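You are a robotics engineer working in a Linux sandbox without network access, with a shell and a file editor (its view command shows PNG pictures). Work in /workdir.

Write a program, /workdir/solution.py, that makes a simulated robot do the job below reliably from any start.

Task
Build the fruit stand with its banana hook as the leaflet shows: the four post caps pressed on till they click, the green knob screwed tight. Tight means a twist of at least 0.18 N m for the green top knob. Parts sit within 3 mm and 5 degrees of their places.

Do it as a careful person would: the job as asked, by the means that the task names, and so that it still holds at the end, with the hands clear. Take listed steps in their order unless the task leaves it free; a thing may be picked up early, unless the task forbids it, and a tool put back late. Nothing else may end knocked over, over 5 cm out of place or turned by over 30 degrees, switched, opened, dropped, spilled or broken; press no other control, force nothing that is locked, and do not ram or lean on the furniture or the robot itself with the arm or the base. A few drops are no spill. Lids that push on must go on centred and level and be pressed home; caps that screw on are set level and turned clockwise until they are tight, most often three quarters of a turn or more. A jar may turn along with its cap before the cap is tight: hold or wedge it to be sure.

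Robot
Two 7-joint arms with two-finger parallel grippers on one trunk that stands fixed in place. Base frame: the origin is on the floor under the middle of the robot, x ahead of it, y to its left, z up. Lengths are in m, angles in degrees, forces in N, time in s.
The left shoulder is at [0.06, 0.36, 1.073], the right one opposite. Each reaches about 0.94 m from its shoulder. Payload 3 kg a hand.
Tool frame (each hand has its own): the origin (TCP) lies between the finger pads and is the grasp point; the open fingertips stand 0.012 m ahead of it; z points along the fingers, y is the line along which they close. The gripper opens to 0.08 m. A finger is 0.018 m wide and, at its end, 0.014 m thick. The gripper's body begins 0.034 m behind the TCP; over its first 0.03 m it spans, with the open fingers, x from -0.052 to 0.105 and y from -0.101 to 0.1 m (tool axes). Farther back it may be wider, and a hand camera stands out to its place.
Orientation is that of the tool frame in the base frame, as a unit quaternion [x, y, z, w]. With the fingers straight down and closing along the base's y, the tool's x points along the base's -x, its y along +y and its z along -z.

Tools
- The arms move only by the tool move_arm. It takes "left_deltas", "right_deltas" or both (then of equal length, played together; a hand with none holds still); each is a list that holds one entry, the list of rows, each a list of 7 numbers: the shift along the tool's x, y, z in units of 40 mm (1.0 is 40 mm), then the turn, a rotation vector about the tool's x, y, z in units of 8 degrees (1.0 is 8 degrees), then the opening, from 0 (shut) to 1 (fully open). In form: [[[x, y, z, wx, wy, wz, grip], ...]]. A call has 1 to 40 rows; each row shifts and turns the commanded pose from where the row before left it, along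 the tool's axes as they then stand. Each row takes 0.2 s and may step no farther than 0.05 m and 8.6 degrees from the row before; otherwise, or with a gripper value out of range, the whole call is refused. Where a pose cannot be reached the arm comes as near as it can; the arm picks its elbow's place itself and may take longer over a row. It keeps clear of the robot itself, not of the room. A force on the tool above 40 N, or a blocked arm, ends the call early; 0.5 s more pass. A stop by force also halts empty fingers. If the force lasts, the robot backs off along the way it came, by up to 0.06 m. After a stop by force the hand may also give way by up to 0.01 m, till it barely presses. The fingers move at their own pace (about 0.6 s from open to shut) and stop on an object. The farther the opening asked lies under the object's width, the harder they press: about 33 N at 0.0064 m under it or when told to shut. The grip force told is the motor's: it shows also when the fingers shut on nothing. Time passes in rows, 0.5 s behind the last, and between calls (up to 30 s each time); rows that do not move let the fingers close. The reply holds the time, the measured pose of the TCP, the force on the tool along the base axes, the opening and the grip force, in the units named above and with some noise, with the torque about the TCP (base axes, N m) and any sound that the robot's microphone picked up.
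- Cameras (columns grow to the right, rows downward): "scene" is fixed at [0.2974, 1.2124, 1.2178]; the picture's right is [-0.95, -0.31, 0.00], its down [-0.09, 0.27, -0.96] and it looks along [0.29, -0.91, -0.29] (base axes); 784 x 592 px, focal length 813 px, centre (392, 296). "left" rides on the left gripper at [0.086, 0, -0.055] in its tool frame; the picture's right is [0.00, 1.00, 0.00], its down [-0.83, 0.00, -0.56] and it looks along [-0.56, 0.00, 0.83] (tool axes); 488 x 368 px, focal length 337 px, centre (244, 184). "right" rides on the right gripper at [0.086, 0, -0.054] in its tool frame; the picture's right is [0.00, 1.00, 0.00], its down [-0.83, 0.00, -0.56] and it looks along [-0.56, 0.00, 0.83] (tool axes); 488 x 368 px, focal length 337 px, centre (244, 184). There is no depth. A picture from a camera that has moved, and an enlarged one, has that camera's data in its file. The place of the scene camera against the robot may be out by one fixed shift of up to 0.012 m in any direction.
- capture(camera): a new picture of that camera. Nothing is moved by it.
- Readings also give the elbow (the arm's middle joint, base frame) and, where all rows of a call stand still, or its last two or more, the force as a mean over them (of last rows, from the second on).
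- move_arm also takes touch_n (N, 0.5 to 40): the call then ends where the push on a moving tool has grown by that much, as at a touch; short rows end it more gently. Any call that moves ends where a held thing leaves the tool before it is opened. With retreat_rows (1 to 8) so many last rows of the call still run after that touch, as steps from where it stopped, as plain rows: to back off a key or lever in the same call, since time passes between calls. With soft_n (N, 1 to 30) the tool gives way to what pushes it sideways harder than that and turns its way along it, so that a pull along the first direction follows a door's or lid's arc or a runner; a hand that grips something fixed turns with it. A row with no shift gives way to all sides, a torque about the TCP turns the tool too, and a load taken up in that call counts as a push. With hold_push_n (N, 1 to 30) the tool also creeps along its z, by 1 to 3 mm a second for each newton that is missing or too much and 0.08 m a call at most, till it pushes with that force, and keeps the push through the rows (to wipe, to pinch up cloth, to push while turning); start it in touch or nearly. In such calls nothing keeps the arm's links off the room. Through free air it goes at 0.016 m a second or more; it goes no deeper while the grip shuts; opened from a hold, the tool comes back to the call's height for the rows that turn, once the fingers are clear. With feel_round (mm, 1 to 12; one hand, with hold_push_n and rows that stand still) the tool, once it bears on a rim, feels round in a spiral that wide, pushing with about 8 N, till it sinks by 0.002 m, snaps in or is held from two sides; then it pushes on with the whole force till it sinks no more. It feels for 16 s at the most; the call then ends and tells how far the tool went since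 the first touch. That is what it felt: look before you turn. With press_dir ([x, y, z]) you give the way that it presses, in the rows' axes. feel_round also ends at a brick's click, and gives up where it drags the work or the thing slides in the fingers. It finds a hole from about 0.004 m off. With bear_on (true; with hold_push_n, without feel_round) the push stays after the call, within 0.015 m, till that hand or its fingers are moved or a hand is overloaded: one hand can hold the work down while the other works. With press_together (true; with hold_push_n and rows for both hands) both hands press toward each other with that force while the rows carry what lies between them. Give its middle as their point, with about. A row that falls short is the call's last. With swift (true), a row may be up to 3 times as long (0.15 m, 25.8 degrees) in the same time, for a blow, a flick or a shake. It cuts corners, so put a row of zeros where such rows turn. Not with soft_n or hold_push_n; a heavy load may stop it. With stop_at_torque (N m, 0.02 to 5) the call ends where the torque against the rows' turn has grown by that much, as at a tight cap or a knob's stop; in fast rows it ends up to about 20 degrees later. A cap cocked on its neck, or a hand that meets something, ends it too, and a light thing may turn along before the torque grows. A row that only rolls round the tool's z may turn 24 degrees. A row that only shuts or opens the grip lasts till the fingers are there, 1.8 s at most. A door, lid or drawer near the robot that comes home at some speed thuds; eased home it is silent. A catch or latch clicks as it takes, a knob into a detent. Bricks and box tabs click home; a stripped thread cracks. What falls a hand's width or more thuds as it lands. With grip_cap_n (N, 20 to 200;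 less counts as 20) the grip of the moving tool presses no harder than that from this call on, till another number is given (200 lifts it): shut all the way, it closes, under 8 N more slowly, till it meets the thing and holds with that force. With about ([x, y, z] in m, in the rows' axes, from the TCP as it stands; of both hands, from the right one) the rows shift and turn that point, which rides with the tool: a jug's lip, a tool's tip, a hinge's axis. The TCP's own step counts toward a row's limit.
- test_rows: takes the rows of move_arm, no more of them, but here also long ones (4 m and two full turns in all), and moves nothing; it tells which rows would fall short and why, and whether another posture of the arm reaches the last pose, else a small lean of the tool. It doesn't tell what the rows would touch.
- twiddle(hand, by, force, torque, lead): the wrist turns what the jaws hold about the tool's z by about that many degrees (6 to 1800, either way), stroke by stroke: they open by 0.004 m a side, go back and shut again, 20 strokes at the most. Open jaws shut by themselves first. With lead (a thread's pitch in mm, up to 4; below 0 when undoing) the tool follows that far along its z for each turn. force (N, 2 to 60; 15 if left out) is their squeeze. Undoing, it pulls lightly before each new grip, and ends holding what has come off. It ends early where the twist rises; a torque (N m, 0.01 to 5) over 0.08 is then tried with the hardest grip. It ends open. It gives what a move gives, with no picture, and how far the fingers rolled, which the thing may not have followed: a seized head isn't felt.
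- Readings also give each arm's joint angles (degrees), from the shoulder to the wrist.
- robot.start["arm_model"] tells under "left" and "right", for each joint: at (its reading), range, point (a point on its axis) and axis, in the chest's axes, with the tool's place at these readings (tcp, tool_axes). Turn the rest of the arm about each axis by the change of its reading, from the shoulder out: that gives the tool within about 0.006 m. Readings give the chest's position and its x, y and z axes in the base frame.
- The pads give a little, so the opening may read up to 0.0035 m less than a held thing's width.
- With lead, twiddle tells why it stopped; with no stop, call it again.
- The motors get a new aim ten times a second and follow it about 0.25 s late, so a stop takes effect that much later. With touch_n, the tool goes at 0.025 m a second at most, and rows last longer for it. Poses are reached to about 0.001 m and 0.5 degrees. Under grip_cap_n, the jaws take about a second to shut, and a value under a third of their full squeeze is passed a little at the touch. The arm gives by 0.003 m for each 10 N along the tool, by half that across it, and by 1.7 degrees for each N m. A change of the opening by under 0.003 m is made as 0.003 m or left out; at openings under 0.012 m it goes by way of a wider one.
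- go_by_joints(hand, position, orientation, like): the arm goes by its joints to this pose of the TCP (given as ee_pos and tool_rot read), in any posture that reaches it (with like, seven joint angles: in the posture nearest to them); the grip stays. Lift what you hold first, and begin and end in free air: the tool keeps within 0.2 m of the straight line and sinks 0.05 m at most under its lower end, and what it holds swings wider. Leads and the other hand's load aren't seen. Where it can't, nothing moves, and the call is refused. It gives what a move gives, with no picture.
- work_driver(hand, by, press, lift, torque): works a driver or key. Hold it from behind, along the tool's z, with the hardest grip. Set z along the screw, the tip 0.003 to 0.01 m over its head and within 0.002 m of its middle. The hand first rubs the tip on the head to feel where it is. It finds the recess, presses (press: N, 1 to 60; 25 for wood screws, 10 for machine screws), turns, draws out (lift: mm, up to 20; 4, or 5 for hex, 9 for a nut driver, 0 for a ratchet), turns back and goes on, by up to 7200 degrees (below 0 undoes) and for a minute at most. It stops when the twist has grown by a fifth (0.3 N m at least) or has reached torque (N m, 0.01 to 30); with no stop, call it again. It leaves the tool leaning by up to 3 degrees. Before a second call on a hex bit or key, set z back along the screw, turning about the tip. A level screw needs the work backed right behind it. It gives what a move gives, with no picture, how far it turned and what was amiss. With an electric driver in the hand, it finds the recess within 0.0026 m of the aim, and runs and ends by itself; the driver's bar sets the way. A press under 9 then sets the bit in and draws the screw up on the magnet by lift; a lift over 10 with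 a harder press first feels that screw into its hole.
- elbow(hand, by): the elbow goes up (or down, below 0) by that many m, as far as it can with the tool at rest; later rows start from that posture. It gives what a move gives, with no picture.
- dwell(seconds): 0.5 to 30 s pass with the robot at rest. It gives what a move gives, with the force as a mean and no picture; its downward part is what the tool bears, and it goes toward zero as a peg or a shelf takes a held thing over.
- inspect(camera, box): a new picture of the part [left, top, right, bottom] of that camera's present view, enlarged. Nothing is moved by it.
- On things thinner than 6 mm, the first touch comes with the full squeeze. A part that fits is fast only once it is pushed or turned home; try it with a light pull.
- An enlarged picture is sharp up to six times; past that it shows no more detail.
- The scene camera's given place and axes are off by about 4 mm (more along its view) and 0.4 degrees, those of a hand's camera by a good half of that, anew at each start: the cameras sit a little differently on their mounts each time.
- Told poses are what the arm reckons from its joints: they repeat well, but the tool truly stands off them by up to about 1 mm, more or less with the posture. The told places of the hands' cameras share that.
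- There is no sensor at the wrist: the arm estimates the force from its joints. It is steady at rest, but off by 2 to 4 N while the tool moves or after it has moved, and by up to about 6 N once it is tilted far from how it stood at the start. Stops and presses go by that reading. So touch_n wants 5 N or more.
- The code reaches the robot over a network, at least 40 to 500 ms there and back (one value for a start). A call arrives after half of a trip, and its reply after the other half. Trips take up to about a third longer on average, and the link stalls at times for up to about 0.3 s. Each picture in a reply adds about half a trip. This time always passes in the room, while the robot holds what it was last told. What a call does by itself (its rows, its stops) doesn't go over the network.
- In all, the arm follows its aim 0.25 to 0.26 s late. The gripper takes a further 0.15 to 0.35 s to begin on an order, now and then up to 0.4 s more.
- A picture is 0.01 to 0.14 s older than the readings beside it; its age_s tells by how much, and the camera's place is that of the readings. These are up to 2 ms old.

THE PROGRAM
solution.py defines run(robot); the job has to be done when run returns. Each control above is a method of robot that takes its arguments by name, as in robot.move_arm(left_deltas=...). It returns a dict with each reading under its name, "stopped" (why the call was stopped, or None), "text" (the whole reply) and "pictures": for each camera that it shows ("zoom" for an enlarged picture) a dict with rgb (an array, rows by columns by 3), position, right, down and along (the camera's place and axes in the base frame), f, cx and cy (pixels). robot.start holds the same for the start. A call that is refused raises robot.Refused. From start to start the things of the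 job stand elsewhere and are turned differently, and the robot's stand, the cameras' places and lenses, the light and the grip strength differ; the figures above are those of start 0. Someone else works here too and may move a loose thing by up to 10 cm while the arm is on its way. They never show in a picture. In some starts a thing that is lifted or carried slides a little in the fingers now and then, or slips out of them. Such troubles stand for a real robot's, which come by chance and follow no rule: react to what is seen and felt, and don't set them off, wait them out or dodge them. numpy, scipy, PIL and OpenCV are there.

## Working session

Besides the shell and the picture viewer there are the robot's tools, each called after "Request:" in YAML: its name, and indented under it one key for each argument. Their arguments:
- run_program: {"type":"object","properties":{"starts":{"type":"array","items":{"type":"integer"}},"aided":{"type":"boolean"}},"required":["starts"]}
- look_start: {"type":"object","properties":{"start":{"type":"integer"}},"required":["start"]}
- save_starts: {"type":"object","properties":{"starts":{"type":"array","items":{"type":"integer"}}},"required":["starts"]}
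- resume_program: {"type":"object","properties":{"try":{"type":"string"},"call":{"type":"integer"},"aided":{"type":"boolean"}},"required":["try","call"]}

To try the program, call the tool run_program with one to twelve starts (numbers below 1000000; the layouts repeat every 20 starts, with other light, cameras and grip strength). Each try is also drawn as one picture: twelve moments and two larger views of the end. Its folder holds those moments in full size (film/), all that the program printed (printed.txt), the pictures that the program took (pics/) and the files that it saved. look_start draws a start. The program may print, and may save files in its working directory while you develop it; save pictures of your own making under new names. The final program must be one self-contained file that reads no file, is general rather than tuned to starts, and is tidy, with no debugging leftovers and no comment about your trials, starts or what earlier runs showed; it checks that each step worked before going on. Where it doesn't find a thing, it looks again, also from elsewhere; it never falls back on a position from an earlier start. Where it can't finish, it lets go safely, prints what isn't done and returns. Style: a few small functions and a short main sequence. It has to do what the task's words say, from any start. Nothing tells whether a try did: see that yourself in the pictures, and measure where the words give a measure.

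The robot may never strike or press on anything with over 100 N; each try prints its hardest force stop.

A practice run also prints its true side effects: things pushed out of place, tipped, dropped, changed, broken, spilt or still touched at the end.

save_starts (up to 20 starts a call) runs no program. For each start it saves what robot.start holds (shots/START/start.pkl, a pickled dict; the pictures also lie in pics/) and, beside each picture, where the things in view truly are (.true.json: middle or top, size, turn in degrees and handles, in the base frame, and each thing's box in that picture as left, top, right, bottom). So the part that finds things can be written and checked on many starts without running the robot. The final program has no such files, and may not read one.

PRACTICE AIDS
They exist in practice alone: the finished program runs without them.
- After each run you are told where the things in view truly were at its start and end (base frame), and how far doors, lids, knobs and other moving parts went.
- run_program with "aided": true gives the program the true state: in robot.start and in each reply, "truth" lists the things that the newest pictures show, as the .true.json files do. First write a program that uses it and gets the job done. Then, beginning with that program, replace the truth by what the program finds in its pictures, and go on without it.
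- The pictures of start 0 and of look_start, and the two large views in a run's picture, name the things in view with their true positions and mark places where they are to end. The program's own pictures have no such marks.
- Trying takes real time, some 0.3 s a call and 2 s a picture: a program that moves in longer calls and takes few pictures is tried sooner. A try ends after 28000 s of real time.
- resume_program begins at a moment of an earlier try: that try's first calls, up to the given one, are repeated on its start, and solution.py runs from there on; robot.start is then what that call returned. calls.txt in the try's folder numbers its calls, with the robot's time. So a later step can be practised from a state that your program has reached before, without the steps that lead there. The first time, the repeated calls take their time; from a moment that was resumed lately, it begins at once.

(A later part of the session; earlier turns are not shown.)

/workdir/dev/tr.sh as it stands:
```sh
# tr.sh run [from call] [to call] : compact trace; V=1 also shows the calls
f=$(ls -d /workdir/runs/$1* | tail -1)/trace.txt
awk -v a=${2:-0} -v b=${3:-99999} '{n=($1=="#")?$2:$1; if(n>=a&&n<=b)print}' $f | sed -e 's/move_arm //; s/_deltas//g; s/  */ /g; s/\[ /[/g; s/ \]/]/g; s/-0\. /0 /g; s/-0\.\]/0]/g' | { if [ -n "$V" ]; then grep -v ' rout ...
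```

```bash
cd /workdir/dev; cat steps.py main.py hooks.py build.sh t.sh
```

```text
# ---------------------------------------------------------------- taking a part

CANTS = [pose(turn=(angle, 0, 0)) for angle in sorted(range(-12, 13), key=abs)]


@dataclass
class Seat:
    """Where a part belongs, how far it travels in its guide to get there, and what fastens it."""
    kind: Kind
    pose: Callable
    depth: float
    fasten: Callable


@dataclass
class Grasp:
    arm: Arm
    part: Thing
    turn: np.ndarray    # the turn of the part's frame that suits its seat
    hold: np.ndarray    # the tool in that frame
    cant: np.ndarray    # a small sideways lean while taking it, for reach


def drawback(arm, T, opening, things, lift):
    """What speaks against working with the tool at this pose."""
    if not (arm.reaches(T) and arm.reaches(up(lift) @ T)):
        return 200.0
    room = clearance(arm.hand(T, opening), things, 12)
    return (12 - room) ** 2 / 8 + 50 * (room < 0.5) + ((arm.heading(T) + 70 * arm.sign) / 80) ** 2


def holds_on(kind):
    """Poses of the tool on an upright part, each with a cost, the best first."""
    choices = itertools.product(enumerate(kind.grip_x), enumerate(kind.grip_z), {180, *kind.turns}, kind.leans)
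    return sorted(((i + 3 * k + abs(angle) / 4 + 10 * (yaw not in kind.turns), pose((x, 0, z + abs(angle) / 8), yaw) @ DOWN @ lean(angle))
                   for (i, x), (k, z), yaw, angle in choices), key=lambda pair: pair[0])


def plan_grasp(bench, seat):
    """The arm, the loose part and the grasp that leave most room, both where it lies and in its seat."""
    kind = seat.kind
    parts = [part for part in bench.loose if part.kind is kind]
    best, least = None, 200.0
    for arm, (cost, hold) in itertools.product(bench.arms, holds_on(kind)):
        if cost < least:
            cost += drawback(arm, seat.pose() @ hold, kind.width + 5, bench.obstacles(*parts), seat.depth + 4)
        for part, turn in itertools.product(parts, kind.turns):
            if cost < least:
                T = part.T @ pose(yaw=turn) @ hold
                cant = next((C for C in CANTS if arm.reaches(T @ C) and arm.reaches(up(45) @ T @ C)), CANTS[0])
                total = cost + 4 * norm(rotvec(cant)) + norm(part.T[:2, 3] - (0, 300 * arm.sign)) / 100
                if total < least:
                    total += drawback(arm, T @ cant, kind.width + 8, bench.obstacles(part), 45)
                if total < least:
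                    best, least = Grasp(arm, part, pose(yaw=turn), hold, cant), total
    if not best:
        raise Setback(f"no {kind.name} is to be had")
    dbg('plan', kind.name, best.arm.side, best.part.T[:3, 3], 'hold', best.hold[:3, 3], rotvec(best.hold @ DOWN), 'cant', rotvec(best.cant), 'heads', best.arm.heading(best.part.T @ best.turn @ best.hold).round(), best.arm.heading(seat.pose() @ best.hold).round(), 'cost', round(least, 1))
    return best


def look_over(bench, arm, part):
    """Measure a loose part again from close above it."""
    views = [bench.look(arm)]
    seen, share = best_fit(views, part.kind, [part.T], bench.obstacles(part), spread=0.5)
    dbg('look_over', part.kind.name, (inv(part.T) @ seen.T)[:3, 3], rotvec(inv(part.T) @ seen.T), round(share, 2))
    if share < 0.45:
        raise Setback(f"the {part.kind.name} is not where it was")
    return seen.T


def check_hold(arm, kind):
    if not arm.holds(kind.width):
        raise Setback(f"the {kind.name} is not in the {arm.side} hand")


def take(bench, grasp, seat):
    arm, part = grasp.arm, grasp.part
    part.T = part.T @ grasp.turn
    bench.stand_by(bench.other(arm), seat.pose()[:3, 3])
    arm.opening = 80.0
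    bench.travel(arm, arm.within_reach(up(100) @ part.T @ grasp.hold @ grasp.cant))
    part.T = look_over(bench, arm, part)
    goal = part.T @ grasp.hold @ grasp.cant
    arm.go(up(40) @ goal, step=15, touch_n=10)
    look_over(bench, arm, part)
    arm.grip(part.kind.width + 2 * np.clip(clearance(arm.hand(goal, part.kind.width), bench.obstacles(part)) - 3, 4, 10))
    if arm.go(goal, step=5, touch_n=10):
        raise Setback(f"the fingers met something over the {part.kind.name}")
    arm.grip(0)
    check_hold(arm, part.kind)
    arm.held, arm.in_hand = part, inv(grasp.hold)
    arm.go(up(45) @ arm.aim, step=8)
    check_hold(arm, part.kind)


# ---------------------------------------------------------------- putting it in

def offsets(shape, A, B):
    """How far the shape's corners at pose A stand off those at pose B: sideways, and in height."""
    apart = apply(A, shape.corners) - apply(B, shape.corners)
    return norm(apart[:, :2], axis=1).max(), abs(apart[:, 2]).max()


def find_in_hand(bench, arm, views):
    """Catch up with a part that has slid or turned between the fingers."""
    part, tries = arm.held, []
    for sink, angle in itertools.product((0, 7), (0, 4, -4, 8, -8, 13, -13)):
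        guess = Thing(part.shape, arm.T @ pose((0, 0, sink)) @ lean(angle) @ arm.in_hand, part.kind)
        for reach in (6, 3):
            share = fit(views, [guess], [freedom([guess], (4, 1, 4), (0, 3, 0.2), arm.T)], bench.obstacles(part), reach)[guess]
        tries.append((share + 0.1 * (offsets(part.shape, guess.T, part.T)[1] < 2), guess.T))
        if tries[0][0] > 0.9:
            break
    share, T = max(tries, key=lambda pair: pair[0])
    dbg('in_hand', len(tries), (inv(part.T) @ T)[:3, 3], rotvec(inv(part.T) @ T), round(tries[0][0], 2), round(share, 2)) if len(tries) > 1 else 0
    part.T = arm.T @ pose((0, (arm.in_hand - inv(arm.T) @ T)[1, 3], 0)) @ inv(arm.T) @ T


def measure(bench, arm, part, reach):
    """Fit the part and the stand to what both hands see; returns how well the part fits."""
    around = apply(part.T, part.shape.corners)
    around = np.vstack([around + (25, 25, 10), around - (25, 25, 30)])
    views = [bench.look(arm), bench.look(bench.other(arm), around)]
    before = part.T, bench.base.T  # dbg(
    if arm.held:
        find_in_hand(bench, arm, views)
    stand = [thing for thing in bench.stand if thing is not part]
    upper = [thing for thing in {*stand, part} if thing.kind in (MAST, HOOK_ARM, KNOB) and thing is not arm.held]
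    socket = bench.base.T @ pose((SOCKET_X, 0, (PLATE + SOCKET_TOP) / 2))
    for reach in (10,) * bool(upper and not arm.held) + (reach, 2):
        if arm.held:
            own = freedom([part], (2, 0.1, 2), (0.5 * (part.kind is MAST), 1.0 * (part.kind.turns != ROUND), 0.2), arm.T)
        else:
            own = freedom([part], min(reach, 3), (0, 1, 1))
        freedoms = [own, freedom(stand, (reach / 2, reach / 2, 0), (0, 0, reach / 4), bench.base.T),
                    freedom(views[:1], 0.7, 0.1), freedom(views[1:], 1.0, 0.15), freedom(upper, 0.3, (1.5, 1.5, 0.15), socket),
                    *(freedom([thing], thing.kind.play[:3], thing.kind.play[3:]) for thing in stand if any(thing.kind.play))]
        shares = fit(views, [part, *stand], freedoms, bench.loose, reach)
    dbg('measure', part.kind.name, 'part', (inv(before[0]) @ part.T)[:3, 3], rotvec(inv(before[0]) @ part.T), 'base', (inv(before[1]) @ bench.base.T)[:3, 3], rotvec(inv(before[1]) @ bench.base.T)[2:], 'share', round(shares[part], 2), round(shares[bench.base], 2), 'cam', (inv(arm.T) @ views[0].T - arm.mount)[:3, 3])
    for m in bench.built(MAST): dbg('   mast', (inv(bench.base.T) @ m.T)[:3, 3], rotvec(inv(bench.base.T) @ m.T), round(shares[m], 2))
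    if shares[bench.base] < 0.25:
        raise Setback("the stand is not where it was")
    if arm.held:
        arm.in_hand = inv(arm.T) @ part.T
        arm.mount = pose((0, 0.7 * (inv(arm.T) @ views[0].T - arm.mount)[1, 3], 0)) @ arm.mount
    return shares[part]


def over(arm, seat, height):
    """The tool's pose that puts the held part at this height over its seat."""
    return up(height) @ seat.pose() @ inv(arm.in_hand)


def above(part, seat):
    return (part.T - seat.pose())[2, 3]


def line_up(bench, arm, seat):
    """Bring the held part straight over its guide, by sight."""
    part = arm.held
    for _ in range(4):
        arm.go(over(arm, seat, seat.depth + 4), step=4)
        check_hold(arm, part.kind)
        measure(bench, arm, part, 2.5)
        dbg('  lined', (inv(seat.pose()) @ part.T)[:3, 3], rotvec(inv(seat.pose()) @ part.T), 'aim', round(offsets(part.shape, arm.aim @ arm.in_hand, seat.pose())[0], 2))
        if offsets(part.shape, arm.aim @ arm.in_hand, seat.pose())[0] < 0.8:
            return


def set_in(bench, arm, seat):
    """Lower the held part into its guide till it rests; after a miss, circle a little on the way in."""
    part, entry = arm.held, max(seat.depth - 6, -0.5)
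    for circle in (0, 0.8, 1.3):
        line_up(bench, arm, seat)
        heights = np.linspace(seat.depth + 2, entry, 17 if circle else 6)
        way = [pose((circle * np.cos(k), circle * np.sin(k), 0)) @ over(arm, seat, z) for k, z in enumerate(heights)]
        arm.follow(way + [over(arm, seat, entry)], touch_n=10)
        measure(bench, arm, part, 2.5)
        dbg('entered', part.kind.name, offsets(part.shape, part.T, up(entry) @ seat.pose()), arm.reply['stopped'])
        if offsets(part.shape, part.T, up(entry) @ seat.pose())[1] < 3:
            arm.go(over(arm, seat, -1), step=4, touch_n=10)
            dbg('set_in', part.kind.name, 'above', round(above(part, seat), 2), arm.reply['stopped'])
            if above(part, seat) < 2:
                return
        arm.go(up(seat.depth + 9 - above(part, seat)) @ arm.aim, step=5)
    raise Setback(f"the {part.kind.name} does not go in")


def press_on(bench, arm, seat):
    """Set the held cap on its peg and press it till it clicks."""
    part = arm.held
    for _ in range(3):
        line_up(bench, arm, seat)
        arm.go(over(arm, seat, -1), step=1, touch_n=14)
        dbg('press_on touch', round(above(part, seat), 2), arm.reply['stopped'])
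        for _ in range(5):
            if arm.clicked or above(part, seat) > 3:
                break
            arm.go(up(-2) @ arm.aim, step=1)
            dbg('press_on more', round(above(part, seat), 2), arm.reply[arm.side + '_wrist_force'], arm.clicked)
        if arm.clicked:
            arm.go(over(arm, seat, -1), step=2)
            return
        arm.go(over(arm, seat, seat.depth + 4), step=5)
    raise Setback(f"the {part.kind.name} does not click on")


def screw_on(bench, arm, seat):
    """Set the held knob on the stud and turn it till it is down and tight."""
    part = arm.held
    line_up(bench, arm, seat)
    arm.go(over(arm, seat, 0), step=1, touch_n=6)
    dbg('screw_on touch', round(above(part, seat), 2), arm.reply['stopped'])
    if above(part, seat) > seat.depth - 2:
        raise Setback("the knob does not go over the stud")
    for torque in (0.3, 0.3, 0.3, 0.3, 0.3, 0.24):
        stopped = arm.twiddle(by=1080, torque=torque, lead=1.0)
        dbg('twiddle', round(above(part, seat), 2), arm.reply['fingers rolled'], arm.reply['strokes'], stopped, arm.reply.get('heard'))
        if stopped and "torque asked" in stopped and above(part, seat) < 3:
            return
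    raise Setback("the knob does not come tight")


def let_go(bench, arm):
    part, arm.held = arm.held, None
    arm.grip(part.kind.width + 2 * np.clip(clearance(arm.hand(), bench.obstacles(part)) - 2, 2.5, 8))
    arm.go(up(35) @ arm.aim, step=8)
    arm.opening = 80.0
    arm.go(arm.within_reach(up(60) @ arm.aim))


def recover(bench):
    """Bring empty hands clear and look at everything anew."""
    for arm in bench.arms:
        if arm.held and not arm.holds(arm.held.kind.width):
            arm.held = None
        if not arm.held and arm.opening < 80:
            arm.grip(max(arm.width + 6, arm.opening))
            arm.go(arm.within_reach(up(50) @ arm.aim), step=10)
            arm.opening = 80.0
    if not any(arm.held for arm in bench.arms):
        bench.survey()


def insist(step):
    """Make a step try again after a setback."""
    def tries(bench, *args):
        for left in reversed(range(3)):
            try:
                return step(bench, *args)
            except Setback as setback:
                dbg('SETBACK', setback)
                if not left:
                    raise
                print(f"{str(setback)[:90]}: trying again")
                recover(bench)
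    return tries


@insist
def build_in(bench, seat):
    if not any(arm.held for arm in bench.arms):
        take(bench, plan_grasp(bench, seat), seat)
    arm = next(arm for arm in bench.arms if arm.held)
    part = arm.held
    bench.travel(arm, arm.within_reach(over(arm, seat, seat.depth + 25)))
    check_hold(arm, part.kind)
    measure(bench, arm, part, 4)
    seat.fasten(bench, arm, seat)
    let_go(bench, arm)
    measure(bench, arm, part, 3)
    dbg('placed', part.kind.name, (inv(seat.pose()) @ part.T)[:3, 3], rotvec(inv(seat.pose()) @ part.T))
    part.T = seat.pose()
    bench.loose.remove(part)
    bench.stand.append(part)


# ---------------------------------------------------------------- moving the stand

def take_posts(bench, arms):
    """Grip the near posts, or the caps on them."""
    height, width = (POST_TOP + CAP.grip_z[0], CAP.width) if bench.built(CAP) else (POST_TOP - 14, 26)
    holds = [pose((-85.3, 112.4 * arm.sign, height), -90 * arm.sign) @ DOWN for arm in arms]
    for arm, hold in zip(arms, holds):
        arm.opening = 80.0
        bench.travel(arm, up(110) @ bench.base.T @ hold)
    see_stand(bench, arms)
    for arm, hold in zip(arms, holds):
        arm.opening = width + 24
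        if arm.go(up(45) @ bench.base.T @ hold, step=15) or arm.go(bench.base.T @ hold, step=5, touch_n=10):
            raise Setback("the fingers met something over a post")
    for arm in arms:
        arm.opening = 0.0
    move_both(arms, [[arm.aim] for arm in arms])
    if not all(arm.holds(width) for arm in arms):
        raise Setback("the posts are not in the hands")


def leave_posts(bench, arms):
    for arm in arms:
        arm.opening = arm.width + 24
    move_both(arms, [[arm.aim] for arm in arms])
    for arm in arms:
        arm.go(up(40) @ arm.aim, step=10)
        arm.opening = 80.0
        arm.go(up(70) @ arm.aim)
    see_stand(bench, arms)


@insist
def slide(bench, goal):
    """Slide the stand over the table to this pose, with both hands."""
    take_posts(bench, bench.arms)
    start, motion = bench.base.T, inv(bench.base.T) @ goal
    shares = np.linspace(0, 1, int(norm(motion[:3, 3]) / 6 + abs(yaw_of(motion))) + 2)[1:]
    way = [start @ pose(k * motion[:3, 3], k * yaw_of(motion)) @ inv(start) for k in shares]
    move_both(bench.arms, [[step @ arm.aim for step in way] for arm in bench.arms])
    bench.move_stand(goal)
    leave_posts(bench, bench.arms)


def see_stand(bench, arms):
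    views = [bench.look(arm) for arm in arms]
    seen, share = best_fit(views, BASE, [bench.base.T], bench.obstacles(bench.base), spread=0.7)
    dbg('see_stand', seen.T[:3, 3], yaw_of(seen.T).round(2), (inv(bench.base.T) @ seen.T)[:3, 3], round(share, 2))
    if share < 0.3:
        raise Setback("the stand is not where it was")
    bench.move_stand(seen.T)


def on(thing, at, yaw=0):
    """A pose on a thing, which follows the thing."""
    return lambda: thing.T @ pose(at, yaw)


def in_notches(bench, x):
    """The pose of a slat, which follows both bearers."""
    def place():
        left, right = ((inv(bench.base.T) @ bearer.T)[0, 3] for bearer in bench.built(BEARER))
        return bench.base.T @ pose((x + (left + right) / 2, 0, 28), 90 - np.degrees((left - right) / np.ptp(GROOVE_Y)))
    return place


def run(robot):
    bench = Bench(robot)
    survey(bench)
    base, home = bench.base, bench.base.T
    slide(bench, pose((680, 15, TABLE)))
    for y in GROOVE_Y:
        build_in(bench, Seat(BEARER, on(base, (0, y, 14)), 6, set_in))
    slide(bench, pose((621, 0, TABLE)))
    for x in NOTCH_X:
        build_in(bench, Seat(SLAT, in_notches(bench, x), 7, set_in))
    for y in (112.4, -112.4):
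        build_in(bench, Seat(END_BOARD, on(base, (0, y, PLATE)), POST_TOP - PLATE, set_in))
    for z, x in itertools.product((PLATE, PLATE + 34), (85.3, -85.3)):
        build_in(bench, Seat(LONG_BOARD, on(base, (x, 0, z), 90), POST_TOP - z, set_in))
    for x, y in POSTS:
        build_in(bench, Seat(CAP, on(base, (x, y, POST_TOP)), 8, press_on))
    build_in(bench, Seat(MAST, on(base, (SOCKET_X, 0, PLATE)), SOCKET_TOP - PLATE, set_in))
    mast, = bench.built(MAST)
    build_in(bench, Seat(HOOK_ARM, on(mast, (0, 0, 220), 180), 19.5, set_in))
    build_in(bench, Seat(KNOB, on(mast, (0, 0, 240)), 11, screw_on))
    slide(bench, home)


def survey(bench):
    bench.survey()


# ---- development hooks
import pickle as _pk, time as _tm
np.set_printoptions(precision=2, suppress=True, linewidth=200)
_LOG = []
_fit = fit
_SAVE = [True]
def _name(t): return t.kind.name if t.kind else 'hand'
def fit(views, things, freedoms, others=(), reach=4.0):
    before = [t.T for t in things]
    r = _fit(views, things, freedoms, others, reach)
    if _SAVE[0]:
        _LOG.append(dict(views=[(v.id, v.T) for v in views], things=[(_name(t), t.T, b, r[t]) for t, b in zip(things, before)],
                         others=[(_name(t), t.T) for t in others if t not in things], call=_CALLS[0]))
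    return r
def _quiet(f):
    def g(*a, **k):
        was, _SAVE[0] = _SAVE[0], False
        try: return f(*a, **k)
        finally: _SAVE[0] = was
    return g
find, find_in_hand = _quiet(find), _quiet(find_in_hand)
_VIEWS = []
_CALLS = [0]
_look = Bench.look
def _look2(self, arm, points=None):
    v = _look(self, arm, points)
    v.id = len(_VIEWS)
    _VIEWS.append(dict(call=_CALLS[0], side=arm.side, T=v.T, f=v.f, centre=v.centre, white=v.white, hands=[(a.T, a.width) for a in self.arms]))
    return v
Bench.look = _look2
class _Spy:
    def __init__(s, robot): s.r = robot; s.start = robot.start; s.Refused = robot.Refused; s.out = open('trace.txt', 'w')
    def __getattr__(s, name):
        def call(**k):
            _CALLS[0] += 1
            r = getattr(s.r, name)(**k)
            if name not in ('capture', 'inspect'):
                side = 'left' if 'left_deltas' in k or k.get('hand') == 'left' else 'right'
                extra = [l for l in r['text'].split('\n') if not l.startswith(('t:', 'left_', 'right_', 'chest', 'left joints', 'right joints'))]
                print(_CALLS[0], name, side, {a: (len(b[0]) if 'deltas' in a else b) for a, b in k.items()}, r.get(side + '_ee_pos'), 'F', r.get(side + '_wrist_force'), 'w', r.get(side + '_grip_width'), 'E', r.get(side + '_elbow'), 'J', r.get(side + '_joint angles'), r['stopped'] or '', *extra, file=s.out, flush=True)
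            return r
        return call
_SPY = []
def dbg(*a): print('#', _CALLS[0], *a, file=_SPY[0].out, flush=True)
_STEP = [0]
_DEPTH = [0]
_KINDS = {k.name: k for k in (BASE, *PARTS)}
_STATES = {}
def _step(f):
    def g(bench, *a, **k):
        if _DEPTH[0]: return f(bench, *a, **k)
        _STEP[0] += 1
        if _STEP[0] == 1 and _FROM:
            st = _OLD[1][_FROM[1]]
            bench.stand, bench.loose = ([Thing(_KINDS[n].shape, T, _KINDS[n]) for n, T in st[key]] for key in ('stand', 'loose'))
            for arm, (m, o) in zip(bench.arms, st['arms']): arm.mount, arm.opening = m, o
            for key, v in st['extra'].items(): setattr(bench, key, v)
        if _FROM and _STEP[0] < _FROM[1]: return
        if _STEP[0] in _SKIP: return
        _STATES[_STEP[0]] = dict(call=_CALLS[0], arms=[(a.mount, a.opening) for a in bench.arms], extra={k: v for k, v in vars(bench).items() if isinstance(v, (np.ndarray, float, int))},
                                 **{key: [(t.kind.name, t.T) for t in getattr(bench, key)] for key in ('stand', 'loose')})
        dbg('=== STEP', _STEP[0], getattr(getattr(a[0], 'kind', 0), 'name', '') if a else '', 'wall', round(_tm.time() - _T0))
        if _STEP[0] > _UNTIL: raise _Done()
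        _DEPTH[0] += 1
        try: return f(bench, *a, **k)
        except Setback as e:
            if any(arm.held for arm in bench.arms) or not a or not isinstance(a[0], Seat) or a[0].kind in (BEARER, MAST, HOOK_ARM): raise
            print('SKIPPED', a[0].kind.name, e); dbg('SKIPPED', e)
            for arm in bench.arms: arm.opening = 80.0; arm.go(arm.within_reach(up(50) @ arm.aim))
        finally: _DEPTH[0] -= 1; _dump()
    return g
class _Done(BaseException): pass
survey, slide, build_in = map(_step, (survey, slide, build_in))
_run = run
_T0 = _tm.time()
def _dump():
    _pk.dump((_VIEWS, _LOG), open('log.pkl', 'wb')); _pk.dump((_SPY[0].start, _STATES), open('state.pkl', 'wb'))
def run(robot):
    global _OLD
    spy = _Spy(robot); _SPY.append(spy)
    if _FROM:
        import glob
        _OLD = _pk.load(open(glob.glob(f'/workdir/runs/{_FROM[0]}*/state.pkl')[0], 'rb'))
        spy.start = {**robot.start, 'pictures': _OLD[0]['pictures']}
        _CALLS[0] = _OLD[1][_FROM[1]]['call']
        now = spy.start; init = Arm.__init__
        def init2(self, r, side):
            r.start = _OLD[0]; init(self, r, side); self.read(now); self.aim = self.T
        Arm.__init__ = init2
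    try: _run(spy)
    except _Done: pass
    except Setback as e: print('FAILED', e); dbg('FAILED', e)
    finally: _dump()
# usage: build.sh [until step] [run-number from-step]
cd /workdir/dev; cat geo.py shapes.py vis.py arm.py cell.py steps.py ${MAIN:-main.py} hooks.py > ../solution.py
echo "_SKIP = [${SKIP}]" >> ../solution.py
echo "_UNTIL = ${1:-99}" >> ../solution.py
if [ -n "$2" ]; then echo "_FROM = ('$2', $3)" >> ../solution.py; python3 -c "
import pickle,glob;d=glob.glob('/workdir/runs/$2*')[0];print(d,'call',pickle.load(open(d+'/state.pkl','rb'))[1][$3]['call'])"; else echo "_FROM = None" >> ../solution.py; fi
cd ..; python3 -c "import solution"
W=${W:-170} sh /workdir/dev/tr.sh "$@" | sed -e 's/np.float64//g; s/\(\.[0-9][0-9]\)[0-9]*/\1/g; s/stopped in row.*as was.*/TOUCH/' | grep -v -E '^[0-9]+ .*TOUCH'
```

```bash
cd /workdir; cat dev/tr.sh dev/fake.py dev/lib.py dev/ov.py dev/refit.py dev/t7.py dev/util.py; ls runs/018_start107 runs/018_start107/film; ls shots | head -30; nproc; free -g
```

```text
# tr.sh run [from call] [to call] : compact trace; V=1 also shows the calls
f=$(ls -d /workdir/runs/$1* | tail -1)/trace.txt
awk -v a=${2:-0} -v b=${3:-99999} '{n=($1=="#")?$2:$1; if(n>=a&&n<=b)print}' $f | sed -e 's/move_arm //; s/_deltas//g; s/  */ /g; s/\[ /[/g; s/ \]/]/g; s/-0\. /0 /g; s/-0\.\]/0]/g' | { if [ -n "$V" ]; then grep -v ' route .* room [23]'; else grep -E '^#|stop|touch:|click|thud|left the|sound|heard' | grep -v ' route .* room [23]' | grep -v ' lag '; fi; } | cut -c1-${W:-200}
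"""kinematic stand-in for the robot: checks plans, routes and reach on the saved layouts"""
import sys
from lib import *
import lib
NAMES={'bamboo base with posts':BASE,'long dark board':LONG_BOARD,'floor slat':SLAT,'end board with hand slot':END_BOARD,'notched bearer':BEARER,'mast':MAST,'banana hook arm':HOOK_ARM,'green top knob':KNOB}
def layout(n):
    th={}
    for c in('scene','left','right'):
        for t in json.load(open(f'/workdir/shots/{n}/pics/000_{c}.true.json'))['things']: th[(t['name'],tuple(t['centre']))]=t
    out=[]
    for t in th.values():
        k=NAMES.get(t['name'])
        if not k: continue
        c=np.array(t['centre'])*1000; z=t['foot_top_z'][0]*1000
        yaw=t['yaw']+(0 if k in(LONG_BOARD,SLAT,END_BOARD) else 90); yaw=(yaw+90)%180-90
        T=pose((c[0],c[1],z),yaw)@pose({BASE:(-22.8,0,0),HOOK_ARM:(61,0,0)}.get(k,(0,0,0)),180*(k is HOOK_ARM))
        out.append(Thing(k.shape,T,k))
    h=[t for t in out if t.kind is HOOK_ARM]
    if h:
        for x in(-73,-8):
            for y in(-70,-135): out.append(Thing(CAP.shape,pose(apply(h[0].T,(-x,-y,0))),CAP))
    return out
class Fake:
    def __init__(s,n):
        s.start=pickle.load(open(f'/workdir/shots/{n}/start.pkl','rb')); s.r=dict(s.start); s.r['stopped']=None; s.r['text']=''; s.calls=0; s.rowsn=0
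    def move_arm(s,**k):
        s.calls+=1
        for arm in s.bench.arms:
            rows=k.get(arm.side+'_deltas')
            if rows:
                T=arm.T; bad=0; low=99
                for r in rows[0]:
                    assert norm(r[:3])*40<50 and norm(r[3:6])*8<8.6,r
                    T=T@pose(np.array(r[:3])*40,turn=np.array(r[3:6])*8); s.rowsn+=1
                    bad+=not arm.reaches(T)
                if bad: print('   UNREACHED rows',bad,arm.side,T[:3,3])
                s.r[arm.side+'_ee_pos']=T[:3,3]/1000; s.r[arm.side+'_tool_rot']=Rotation.from_matrix(T[:3,:3]).as_quat()
                s.r[arm.side+'_grip_width']=r[6]*.08 or s.w/1000
        return dict(s.r)
def go(n,verbose):
    G=vars(lib); exec(compile(open('/workdir/dev/main.py').read(),'main.py','exec'),G)
    f=Fake(n); L=layout(n); f.w=26
    def dbg(*a):
        if a[0]=='plan': f.w=KINDS[a[1]].width
        if a[0]=='plan' and (verbose or a[-1]>35): print(*a)
        if a[0]=='route' and a[5]<22: print('  ',*a)
    def survey(b):
        f.bench=b; b.stand=[t for t in L if t.kind is BASE]; b.loose=[t for t in L if t.kind is not BASE]
        if any(map(b.missing,PARTS)): raise Setback('layout incomplete')
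        b.home=b.base.T
        for a in b.arms: b.stand_by(a)
    G.update(dbg=dbg,survey=survey,look_over=lambda b,a,p:p.T,measure=lambda *a,**k:1,see_stand=lambda *a:None,print=lambda *a:None)
    if '_tp' not in G: G['_tp']=G['take_posts']
    def tp(b,arms): f.w=32 if b.built(CAP) else 26; G['_tp'](b,arms)
    G.update(take_posts=tp,press_on=set_in,screw_on=set_in)
    t=time.time()
    try: G['run'](f)
    except Setback as e: print('SETBACK',e)
    print(n,'calls',f.calls,'rows',f.rowsn,'cpu',round(time.time()-t))
for n in sys.argv[2:]: go(int(n),int(sys.argv[1]))
"""offline helpers: from lib import *"""
import pickle,glob,json,sys,os,time
from PIL import Image
_d=os.path.dirname(os.path.abspath(__file__))
for _f in 'geo shapes vis arm cell steps'.split():
    if os.path.exists(f'{_d}/{_f}.py'): exec(compile(open(f'{_d}/{_f}.py').read(),f'{_d}/{_f}.py','exec'))
np.set_printoptions(precision=2,suppress=True,linewidth=200)
KINDS={k.name:k for k in (BASE,*PARTS)}
def thing(name,T): return Thing(KINDS[name].shape,T,KINDS[name])
class Run:
    def __init__(s,pat):
        s.dir=sorted(glob.glob(f'/workdir/runs/{pat}*'))[-1]
        s.meta,s.log=pickle.load(open(s.dir+'/log.pkl','rb'))[:2]
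        s.files=sorted((f for f in glob.glob(s.dir+'/pics/*.png') if not os.path.basename(f).startswith('000')),key=lambda f:int(os.path.basename(f).split('_')[0]))
    def view(s,i,T=None):
        m=s.meta[i]; rgb=np.array(Image.open(s.files[i]).convert('RGB'))
        v=View(dict(rgb=rgb,f=m['f'],cx=m['centre'][0]+.5,cy=m['centre'][1]+.5),m['T'] if T is None else T,m['white'],[Thing(hand_shape(round(w)),H) for H,w in m['hands']])
        v.rgb=rgb;v.id=i;return v
    def show(s,k,scale=1.6,before=False):
        L=s.log[k]; th=[thing(n,b if before else T) for n,T,b,r in L['things']]; ot=[thing(n,T) for n,T in L['others'] if n in KINDS]
        return [draw(s.view(i,None if before else T),th,ot,scale) for i,T in L['views']]
def draw(view,things,others=(),scale=2,col=(255,0,255)):
    im=cv2.resize(view.rgb.astype(np.uint8),None,fx=scale,fy=scale,interpolation=cv2.INTER_CUBIC)
    for th in things:
        p,t=view.edges(th,[*things,*others])
        for u in view.project(p): cv2.circle(im,tuple(int(a) for a in np.round(((u+.5)*scale-.5)*16)),18,col if th.kind is BASE else (0,255,255),-1,cv2.LINE_AA,4)
    return im
def sheet(ims,cols,name='/workdir/pics/m.png'):
    h=max(i.shape[0] for i in ims);w=max(i.shape[1] for i in ims)
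    M=np.zeros((h*((len(ims)+cols-1)//cols),w*cols,3),np.uint8)
    for k,i in enumerate(ims): M[(k//cols)*h:(k//cols)*h+i.shape[0],(k%cols)*w:(k%cols)*w+i.shape[1]]=i
    Image.fromarray(M).save(name)
"""ov.py run call [call...] : overlays of the last fit at these calls"""
from lib import *
r=Run(sys.argv[1]); ims=[]
for c in sys.argv[2:]:
    ks=[k for k,L in enumerate(r.log) if L['call']==abs(int(c))]
    ims+=r.show(ks[-1]) if int(c)>0 else [cv2.resize(r.view(i).rgb,None,fx=1.6,fy=1.6,interpolation=cv2.INTER_CUBIC) for i,_ in r.log[ks[-1]]['views']]
sheet(ims,2)
"""refit.py run call... : redo a logged measure fit with other freedoms"""
from lib import *
r=Run(sys.argv[1]); ims=[]
PLAY={'bearer':(.5,.3,0,0,0,.2),'slat':(.7,.5,0,0,0,.3),'end board':(.7,.3,0,.5,0,.2),'long board':(.7,.3,0,.5,0,.2),'cap':(.2,.2,.2,0,0,0)}
for c in sys.argv[2:]:
    L=[L for L in r.log if L['call']==int(c)][-1]
    views=[r.view(i) for i,T in L['views']]
    th=[thing(n,T) for n,T,b,s in L['things']]; ot=[thing(n,T) for n,T in L['others'] if n in KINDS]
    part,stand=th[0],th[1:]; base=stand[0]; rel=inv(base.T)@part.T
    H=r.meta[L['views'][0][0]]; H=H['hands'][H['side']=='right'][0]
    for reach in (4,2,2,2):
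        fr=[freedom([part],(2,.1,2),(0,1,.2),H),freedom(stand,(reach/2,reach/2,0),(0,0,reach/4),base.T),freedom(views[:1],.7,.1),freedom(views[1:],1,.15)]
        fr+=[freedom([t],PLAY[t.kind.name][:3],PLAY[t.kind.name][3:]) for t in stand if t.kind.name in PLAY]
        t0=time.time(); sh=fit(views,th,fr,ot,reach)
        D=inv(base.T)@part.T
        print(c,reach,'part in base moved',(D-rel)[:3,3],round(yaw_of(D)-yaw_of(rel),2),'share',round(sh[part],2),round(sh[base],2),'was',round(L['things'][1][3],2),round(time.time()-t0,2))
    ims+=[draw(v,th,ot,1.6) for v in views]
sheet(ims,2)
from lib import *
def scene_fit(view, things):
    tries=[]
    for shift in itertools.product((0,-8,8,-16,16), repeat=2):
        v=copy.copy(view); v.T=view.T@pose((*shift,0))
        sh=fit([v],things,[freedom([v],(5,5,2),0.02)],reach=7)
        tries.append((np.mean(list(sh.values())),v.T))
    return tries
for pat in sys.argv[1:]:
    r=Run(pat); start,states=pickle.load(open(r.dir+'/state.pkl','rb'))
    st=states[2]; things=[thing(n,T) for n,T in st['stand']+st['loose']]
    pic=start['pictures']['scene']; v=View(pic,camera_pose(pic),white_of(pic),[]); v.rgb=pic['rgb']
    t=time.time(); tries=scene_fit(v,things[:1]); T0=v.T
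    tries.sort(key=lambda p:-p[0])
    print(pat,round(time.time()-t,1),[(round(s,2),(inv(T0)@T)[:2,3].round(1).tolist()) for s,T in tries[:12:2]])
    v.T=tries[0][1]
    for reach in (5,3): sh=fit([v],things,[freedom([v],5,0.3)],reach=reach)
    print('   ',(inv(T0)@v.T)[:3,3],rotvec(inv(T0)@v.T),np.round(list(sh.values()),1))
im=draw(v,things,[],2); sheet([im[250:1100,100:1400]],1)
import pickle,glob,json,sys
from PIL import Image
def draw(view,things,others=(),scale=2,col=(255,0,255)):
    im=cv2.resize(view.rgb.astype(np.uint8),None,fx=scale,fy=scale,interpolation=cv2.INTER_CUBIC)
    for th in things:
        p,t,o,r=view.visible(th,[*things,*others])
        for u in view.project(p): cv2.circle(im,tuple(np.round(((u+.5)*scale-.5)*16).astype(int)),16,col,-1,cv2.LINE_AA,4)
    return im
def sheet(ims,cols,name='/workdir/pics/m.png'):
    h=max(i.shape[0] for i in ims);w=max(i.shape[1] for i in ims)
    M=np.zeros((h*((len(ims)+cols-1)//cols),w*cols,3),np.uint8)
    for k,i in enumerate(ims): M[(k//cols)*h:(k//cols)*h+i.shape[0],(k%cols)*w:(k%cols)*w+i.shape[1]]=i
    Image.fromarray(M).save(name)
np.set_printoptions(precision=2,suppress=True,linewidth=200)
def edge_stats(pairs,shape,minn=8):
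    """pairs: (view, thing, others). Per straight edge of the shape, its offset."""
    E=shape.edges; acc={}
    for view,th,others in pairs:
        p,t,o,r=view.visible(th,others)
        if not len(p): continue
        n,off,st,px=view.measure(p,t,2.0)
        k=(st*np.exp(-.5*(off/1.2)**2)).argmax(1);off=off[np.arange(len(k)),k];st=st[np.arange(len(k)),k]
        pl=apply(inv(th.T),p);nl=n@th.T[:3,:3];tl=t@th.T[:3,:3]
        for a,b,c,d,s,q in zip(pl,nl,tl,off,st,px):
            if not len(E): continue
            e=E[norm(E[:,0]-a,axis=1).argmin()]
            if norm(e[0]-a)>1.5 or s<.3 or abs(c@e[1])<.99: continue
            acc.setdefault(tuple(e[0]*(1-e[1]))+tuple(e[1]),[]).append((b,d,q))
    # plane offsets: unknown per (axis, coordinate)
    keys={};rows=[]
    for k,v in acc.items():
        for b,d,q in v:
            rows.append(([(keys.setdefault((ax,round(k[ax],2)),len(keys)),b[ax]) for ax in range(3) if not k[3+ax]],d,q))
    A=np.zeros((len(rows),len(keys)));y=np.array([r[1] for r in rows]);q=np.array([r[2] for r in rows])
    for i,r in enumerate(rows):
        for j,c in r[0]:A[i,j]=c
    x=np.zeros(len(keys))
    for s in(1,.6,.4,.3,.3,.3):
        w=1/(1+((y-A@x)/s)**2)/(q+.3)**2;x=np.linalg.solve((A.T*w)@A+.3*np.eye(len(keys)),A.T@(w*y))
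    for ax in range(3):
        print('xyz'[ax],' '.join(f'{k[1]}>{k[1]+x[j]:.2f}({int((A[:,j]**2).sum())})' for k,j in sorted(keys.items()) if k[0]==ax))
HAND=Shape([box((-11,11),(36,56),(-13,12.5)),box((-11,11),(-56,-36),(-13,12.5)),box(24,(44,70),(-40,0)),box(24,(-70,-44),(-40,0))])
def hand_of(l):
    T=pose(l['p']*1000);T[:3,:3]=l['R'];return T
def bundle(log,things,iters=8,planes=True,useee=False,fs=.01,vs=(.5,.05),off=1.5,free=(3,3,1e-3,1e-3,1e-3,1),w0=2.0,show=True):
    views=[View(l['pic'],[Thing(HAND,hand_of(l))] if 'p' in l else []) for l in log]
    if useee:
        for v,l in zip(views,log): v.T[:3,3]=apply(hand_of(l),[85.5,0,-54.8])
    T0=[v.T.copy() for v in views];f0=[v.f for v in views];B0=[t.T.copy() for t in things]
    keys={};sig=[]
    def key(k,s):
        if k not in keys: keys[k]=len(keys);sig.append(s)
        return keys[k]
    ci={s:[key((s,i),q) for i,q in enumerate([3,3,3,.4,.4,.4,fs,off,off,off])] for s in sorted({l['side'] for l in log})}
    vi=[[key((n,i),vs[i//3]) for i in range(6)] for n in range(len(log))]
    ti=[[key(('t',n,i),free[i]) for i in range(6)] for n in range(len(things))]
    for th in things:
        for e in th.shape.edges:
            for ax in range(3):
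                if not e[1][ax]: key((id(th.shape),ax,round(e[0][ax],2)),.7 if planes else 1e-3)
    x=np.zeros(len(keys));sig_=np.array(sig)
    for it in range(iters):
        for v,l,T,f,j in zip(views,log,T0,f0,vi):
            c=x[ci[l['side']]];v.T=pose(c[7:])@T@pose(c[:3]+x[j[:3]],turn=c[3:6]+x[j[3:]]);v.f=f*(1+c[6])
        for th,B,j in zip(things,B0,ti): th.T=B@pose(x[j[:3]],turn=x[j[3:]])
        width=w0*.65**it
        H=np.diag(sig_**-2);g=-x/sig_**2;cnt=np.zeros(len(x));rs=[]
        for v,l,j in zip(views,log,vi):
            for th,tj in zip(things,ti):
                p,t,o,r=v.visible(th,things)
                if not len(p):continue
                n,of,st,px=v.measure(p,t,max(2,2.5*width))
                pc=apply(inv(v.T),p);nc=n@v.T[:3,:3];pl=apply(inv(th.T),p);nl=n@th.T[:3,:3];tl=t@th.T[:3,:3]
                J=np.zeros((len(p),len(x)));Jc=-np.hstack([nc,np.radians(np.cross(pc,nc))])
                J[:,j]=Jc;J[:,ci[l['side']]]=np.hstack([Jc,(nc[:,:2]*pc[:,:2]).sum(1)[:,None],-n]);J[:,tj]=np.hstack([nl,np.radians(np.cross(pl,nl))])
                P=np.zeros_like(J);E=th.shape.edges;ok=np.ones(len(p))
                if len(E):
                    d=norm(E[None,:,0]-pl[:,None],axis=2)+5*(abs(tl@E[:,1].T)<.999);k=d.argmin(1)
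                    for i,e in enumerate(E[k]):
                        if d[i,k[i]]>1.6: ok[i]=0;continue
                        for ax in range(3):
                            if not e[1][ax]:P[i,keys[(id(th.shape),ax,round(e[0][ax],2))]]=nl[i,ax]
                J+=P;miss=of-(P@x)[:,None];tol=np.hypot(width,.1+.5*px)
                w=st*np.exp(-.5*(miss/tol[:,None])**2)*ok[:,None];tot=w.sum(1);tr=.25/(tot+.15)/tol**2
                H+=(J.T*tr*tot)@J;g+=J.T@(tr*(w*miss).sum(1));cnt+=(P**2).T@(tot>.2);rs+=list(((w*miss).sum(1)/(tot+1e-9)/px)[tot>.2])
        x=x+np.linalg.solve(H,g)
    sd=np.sqrt(np.diag(inv(H)))
    print('rms px',np.std(rs).round(3),len(rs))
    for s in ci: print(s,'mount',x[ci[s][:6]],'f%',(x[ci[s][6]]*100).round(2),'off',x[ci[s][7:]],'sd',sd[ci[s]])
    print('view resid',np.std([x[j] for j in vi],0))
    for th in things: print(th.T[:3,3],yaw_of(th.T).round(2),end=' | ')
    print()
    if planes:
      for sh in {id(t.shape):t.shape for t in things}.values():
        for ax in range(3): print('xyz'[ax],' '.join(f'{k[2]}>{k[2]+x[j]:.2f}({int(cnt[j])})' for k,j in sorted((k,j) for k,j in keys.items() if k[:2]==(id(sh),ax)) if cnt[j]>3))
    return views,np.array([x[j] for j in vi])
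runs/018_start107:
calls.txt
film
film.png
log.pkl
pics
printed.txt
solution.py
state.pkl
trace.txt

runs/018_start107/film:
00_0s.png
01_38s.png
02_77s.png
03_112s.png
04_158s.png
05_222s.png
06_278s.png
07_389s.png
08_534s.png
09_667s.png
10_781s.png
11_887s.png
0
1
10
11
12
13
14
15
16
17
18
19
2
3
4
5
6
7
8
9
2
               total        used        free      shared  buff/cache   available
Mem:               3           0           3           0           0           3
Swap:              0           0           0
```

```bash
cd /workdir; for r in runs/018*; do echo == $r; cat $r/printed.txt | cut -c1-200 | head; grep -n "forearm" $r/trace.txt | cut -c1-420 | head -3; done
```

```text
== runs/018_start103
the right arm stopped on its way: stopped in row 16 (right hand): the arm was blocked (for: trying again
SKIPPED long board the right arm stopped on its way: stopped in row 4 (right hand): the arm was blocked (forearm on something outside); the commanded pose is now the measured one
the right arm stopped on its way: stopped in row 5 (right hand): the arm was blocked (fore: trying again
SKIPPED long board the right arm stopped on its way: stopped in row 2 (right hand): the arm was blocked (forearm on something outside); the commanded pose is now the measured one
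the right arm stopped on its way: stopped in row 6 (right hand): the arm was blocked (fore: trying again
the cap is not where it was: trying again
357:282 move_arm right {'right_deltas': 16} [0.5233, -0.2965, 1.0816] F [0.8, -1.1, -1.3] w 0.0795 stopped in row 16 (right hand): the arm was blocked (forearm on something outside); the commanded pose is now the measured one the right forearm leant on something, up to 36 N stops so far: 1 stopped in row 16 (right hand): the arm was blocked (forearm on something outside); the commanded pose is now the measured one
359:# 282 SETBACK the right arm stopped on its way: stopped in row 16 (right hand): the arm was blocked (forearm on something outside); the commanded pose is now the measured one
361:283 move_arm right {'right_deltas': 4} [0.5176, -0.3, 1.0857] F [0.0, -0.2, -0.6] w 0.0795 stopped in row 4 (right hand): the arm was blocked (forearm on something outside); the commanded pose is now the measured one the right forearm leant on something, up to 35 N stops so far: 2 stopped in row 4 (right hand): the arm was blocked (forearm on something outside); the commanded pose is now the measured one
== runs/018_start104
the cap is not in the right hand: trying again
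== runs/018_start105
the right arm stopped on its way: stopped in row 20 (right hand): the arm was blocked (for: trying again
SKIPPED long board the right arm stopped on its way: stopped in row 4 (right hand): the arm was blocked (forearm on something outside); the commanded pose is now the measured one
the right arm stopped on its way: stopped in row 5 (right hand): the arm was blocked; the : trying again
SKIPPED long board the right arm stopped on its way: stopped in row 2 (right hand): the arm was blocked (forearm on something outside); the commanded pose is now the measured one
the right arm stopped on its way: stopped in row 6 (right hand): the arm was blocked (fore: trying again
367:282 move_arm right {'right_deltas': 20} [0.5176, -0.2983, 1.0862] F [-0.4, 0.5, -1.7] w 0.0798 stopped in row 20 (right hand): the arm was blocked (forearm on something outside); the commanded pose is now the measured one the right forearm leant on something, up to 17 N stops so far: 1 stopped in row 20 (right hand): the arm was blocked (forearm on something outside); the commanded pose is now the measured one
369:# 282 SETBACK the right arm stopped on its way: stopped in row 20 (right hand): the arm was blocked (forearm on something outside); the commanded pose is now the measured one
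371:283 move_arm right {'right_deltas': 4} [0.5158, -0.2978, 1.0863] F [1.0, 1.8, -1.2] w 0.0798 stopped in row 4 (right hand): the arm was blocked (forearm on something outside); the commanded pose is now the measured one the right forearm leant on something, up to 59 N hardest press of base, trunk or arm so far: 59 N stops so far: 2 stopped in row 4 (right hand): the arm was blocked (forearm on something outside); 
== runs/018_start106
the end board does not go in: trying again
the end board does not go in: trying again
FAILED the end board does not go in
== runs/018_start107
the fingers met something over the slat: trying again
the long board does not go in: trying again
the long board does not go in: trying again
the long board does not go in: trying again
FAILED the long board does not go in
== runs/018_start108
the right arm stopped on its way: stopped in row 16 (right hand): the arm was blocked (for: trying again
SKIPPED long board the right arm stopped on its way: stopped in row 4 (right hand): the arm was blocked (forearm on something outside); the commanded pose is now the measured one
the right arm stopped on its way: stopped in row 4 (right hand): the arm was blocked (fore: trying again
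SKIPPED long board the right arm stopped on its way: stopped in row 3 (right hand): the arm was blocked (forearm on something outside); the commanded pose is now the measured one
the right arm stopped on its way: stopped in row 4 (right hand): the arm was blocked (fore: trying again
SKIPPED long board the right arm stopped on its way: stopped in row 4 (right hand): the arm was blocked (forearm on something outside); the commanded pose is now the measured one
the right arm stopped on its way: stopped in row 4 (right hand): the arm was blocked (fore: trying again
SKIPPED long board the right arm stopped on its way: stopped in row 3 (right hand): the arm was blocked; the commanded pose is now the measured one
375:292 move_arm right {'right_deltas': 16} [0.5307, -0.2767, 1.0846] F [-0.2, 0.3, -1.4] w 0.0801 stopped in row 16 (right hand): the arm was blocked (forearm on something outside); the commanded pose is now the measured one the right forearm leant on something, up to 48 N stops so far: 1 stopped in row 16 (right hand): the arm was blocked (forearm on something outside); the commanded pose is now the measured one
377:# 292 SETBACK the right arm stopped on its way: stopped in row 16 (right hand): the arm was blocked (forearm on something outside); the commanded pose is now the measured one
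379:293 move_arm right {'right_deltas': 6} [0.5289, -0.277, 1.0879] F [-0.5, 1.0, 0.8] w 0.0801 stopped in row 4 (right hand): the arm was blocked (forearm on something outside); the commanded pose is now the measured one the right forearm leant on something, up to 49 N hardest press of base, trunk or arm so far: 46 N stops so far: 2 stopped in row 4 (right hand): the arm was blocked (forearm on something outside); t
== runs/018_start109
the right arm stopped on its way: stopped in row 16 (right hand): the arm was blocked (for: trying again
SKIPPED long board the right arm stopped on its way: stopped in row 4 (right hand): the arm was blocked (forearm on something outside); the commanded pose is now the measured one
the right arm stopped on its way: stopped in row 4 (right hand): the arm was blocked (fore: trying again
SKIPPED long board the right arm stopped on its way: stopped in row 3 (right hand): the arm was blocked (forearm on something outside); the commanded pose is now the measured one
the right arm stopped on its way: stopped in row 3 (right hand): the arm was blocked; the : trying again
SKIPPED long board the right arm stopped on its way: stopped in row 3 (right hand): the arm was blocked (forearm on something outside); the commanded pose is now the measured one
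the right arm stopped on its way: stopped in row 5 (right hand): the arm was blocked (fore: trying again
360:282 move_arm right {'right_deltas': 16} [0.5258, -0.287, 1.0834] F [-0.4, -0.1, -1.4] w 0.0794 stopped in row 16 (right hand): the arm was blocked (forearm on something outside); the commanded pose is now the measured one the right forearm leant on something, up to 54 N hardest press of base, trunk or arm so far: 31 N stops so far: 1 stopped in row 16 (right hand): the arm was blocked (forearm on something outsid
362:# 282 SETBACK the right arm stopped on its way: stopped in row 16 (right hand): the arm was blocked (forearm on something outside); the commanded pose is now the measured one
364:283 move_arm right {'right_deltas': 5} [0.5239, -0.2869, 1.0857] F [-1.3, -0.1, 0.0] w 0.0794 stopped in row 4 (right hand): the arm was blocked (forearm on something outside); the commanded pose is now the measured one the right forearm leant on something, up to 50 N hardest press of base, trunk or arm so far: 47 N stops so far: 2 stopped in row 4 (right hand): the arm was blocked (forearm on something outside);
== runs/018_start110
the right arm stopped on its way: stopped in row 16 (right hand): the arm was blocked (for: trying again
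SKIPPED long board the right arm stopped on its way: stopped in row 4 (right hand): the arm was blocked; the commanded pose is now the measured one
the right arm stopped on its way: stopped in row 4 (right hand): the arm was blocked (fore: trying again
SKIPPED long board the right arm stopped on its way: stopped in row 3 (right hand): the arm was blocked (forearm on something outside); the commanded pose is now the measured one
the right arm stopped on its way: stopped in row 4 (right hand): the arm was blocked (fore: trying again
SKIPPED long board the right arm stopped on its way: stopped in row 3 (right hand): the arm was blocked; the commanded pose is now the measured one
the right arm stopped on its way: stopped in row 6 (right hand): the arm was blocked (fore: trying again
370:282 move_arm right {'right_deltas': 16} [0.5304, -0.2851, 1.0847] F [1.6, 0.6, 0.8] w 0.08 stopped in row 16 (right hand): the arm was blocked (forearm on something outside); the commanded pose is now the measured one the right forearm leant on something, up to 48 N stops so far: 1 stopped in row 16 (right hand): the arm was blocked (forearm on something outside); the commanded pose is now the measured one
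372:# 282 SETBACK the right arm stopped on its way: stopped in row 16 (right hand): the arm was blocked (forearm on something outside); the commanded pose is now the measured one
374:283 move_arm right {'right_deltas': 5} [0.5293, -0.285, 1.0889] F [0.6, 0.2, 0.3] w 0.08 stopped in row 4 (right hand): the arm was blocked; the commanded pose is now the measured one the right forearm leant on something, up to 45 N hardest press of base, trunk or arm so far: 44 N stops so far: 2 stopped in row 4 (right hand): the arm was blocked; the commanded pose is now the measured one
```

```bash
cd /workdir; ls runs/018_start108/film; python3 - <<'E'
import pickle,numpy as np
s=pickle.load(open('shots/0/start.pkl','rb'))
print(s.keys()); 
import pprint; pprint.pprint(s['arm_model']['right'],width=200)
E
grep -v '^#' runs/018_start108/trace.txt | head -2 | cut -c1-400; head -5 runs/018_start108/calls.txt | cut -c1-400
```

```text
00_0s.png
01_38s.png
02_72s.png
03_111s.png
04_156s.png
05_199s.png
06_274s.png
07_348s.png
08_480s.png
09_657s.png
10_781s.png
11_921s.png
dict_keys(['stopped', 'text', 't', 'left_ee_pos', 'left_tool_rot', 'left_wrist_force', 'left_wrist_torque', 'left_grip_width', 'left_finger_force', 'left_joint angles', 'left_elbow', 'right_ee_pos', 'right_tool_rot', 'right_wrist_force', 'right_wrist_torque', 'right_grip_width', 'right_finger_force', 'right_joint angles', 'right_elbow', 'chest position', 'chest axes', 'pictures', 'arm_model'])
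{'at': [18.73, -8.81, 5.81, 130.16, 1.0, 58.57, 23.96],
 'axis': [[0.0, 0.0, 1.0], [-0.3211, 0.9471, 0.0], [-0.145, -0.0492, 0.9882], [-0.4141, 0.9101, -0.0155], [0.7803, 0.3462, -0.5209], [-0.4059, 0.9139, -0.0006], [0.0008, -0.0003, -1.0]],
 'point': [[0.06, -0.36, 0.0], [0.06, -0.36, 0.0], [0.0142, -0.3755, 0.3123], [0.0883, -0.3416, 0.3248], [0.4266, -0.1899, 0.1952], [0.4266, -0.1899, 0.1952], [0.5071, -0.1542, 0.0883]],
 'range': [[-164.0, 164.0], [-99.0, 99.0], [-164.0, 164.0], [6.0, 174.0], [-164.0, 164.0], [-33.0, 179.0], [-209.0, 119.0]],
 'slides': [False, False, False, False, False, False, False],
 'tcp': [0.5072, -0.1542, -0.0117],
 'tool_axes': [[-1.0, 0.0002, -0.0008], [0.0002, 1.0, -0.0003], [0.0008, -0.0003, -1.0]]}
1 move_arm right {'right_deltas': 20} [0.5023, -0.3095, 1.0889] F [-3.0, 1.4, -1.2] w 0.0801 
2 move_arm right {'right_deltas': 2} [0.5024, -0.3095, 1.0889] F [-2.9, 1.3, -1.4] w 0.0801 
1 4.6 s move_arm
2 5.6 s move_arm
3 7.5 s move_arm
4 8.4 s move_arm
5 8.6 s capture
```

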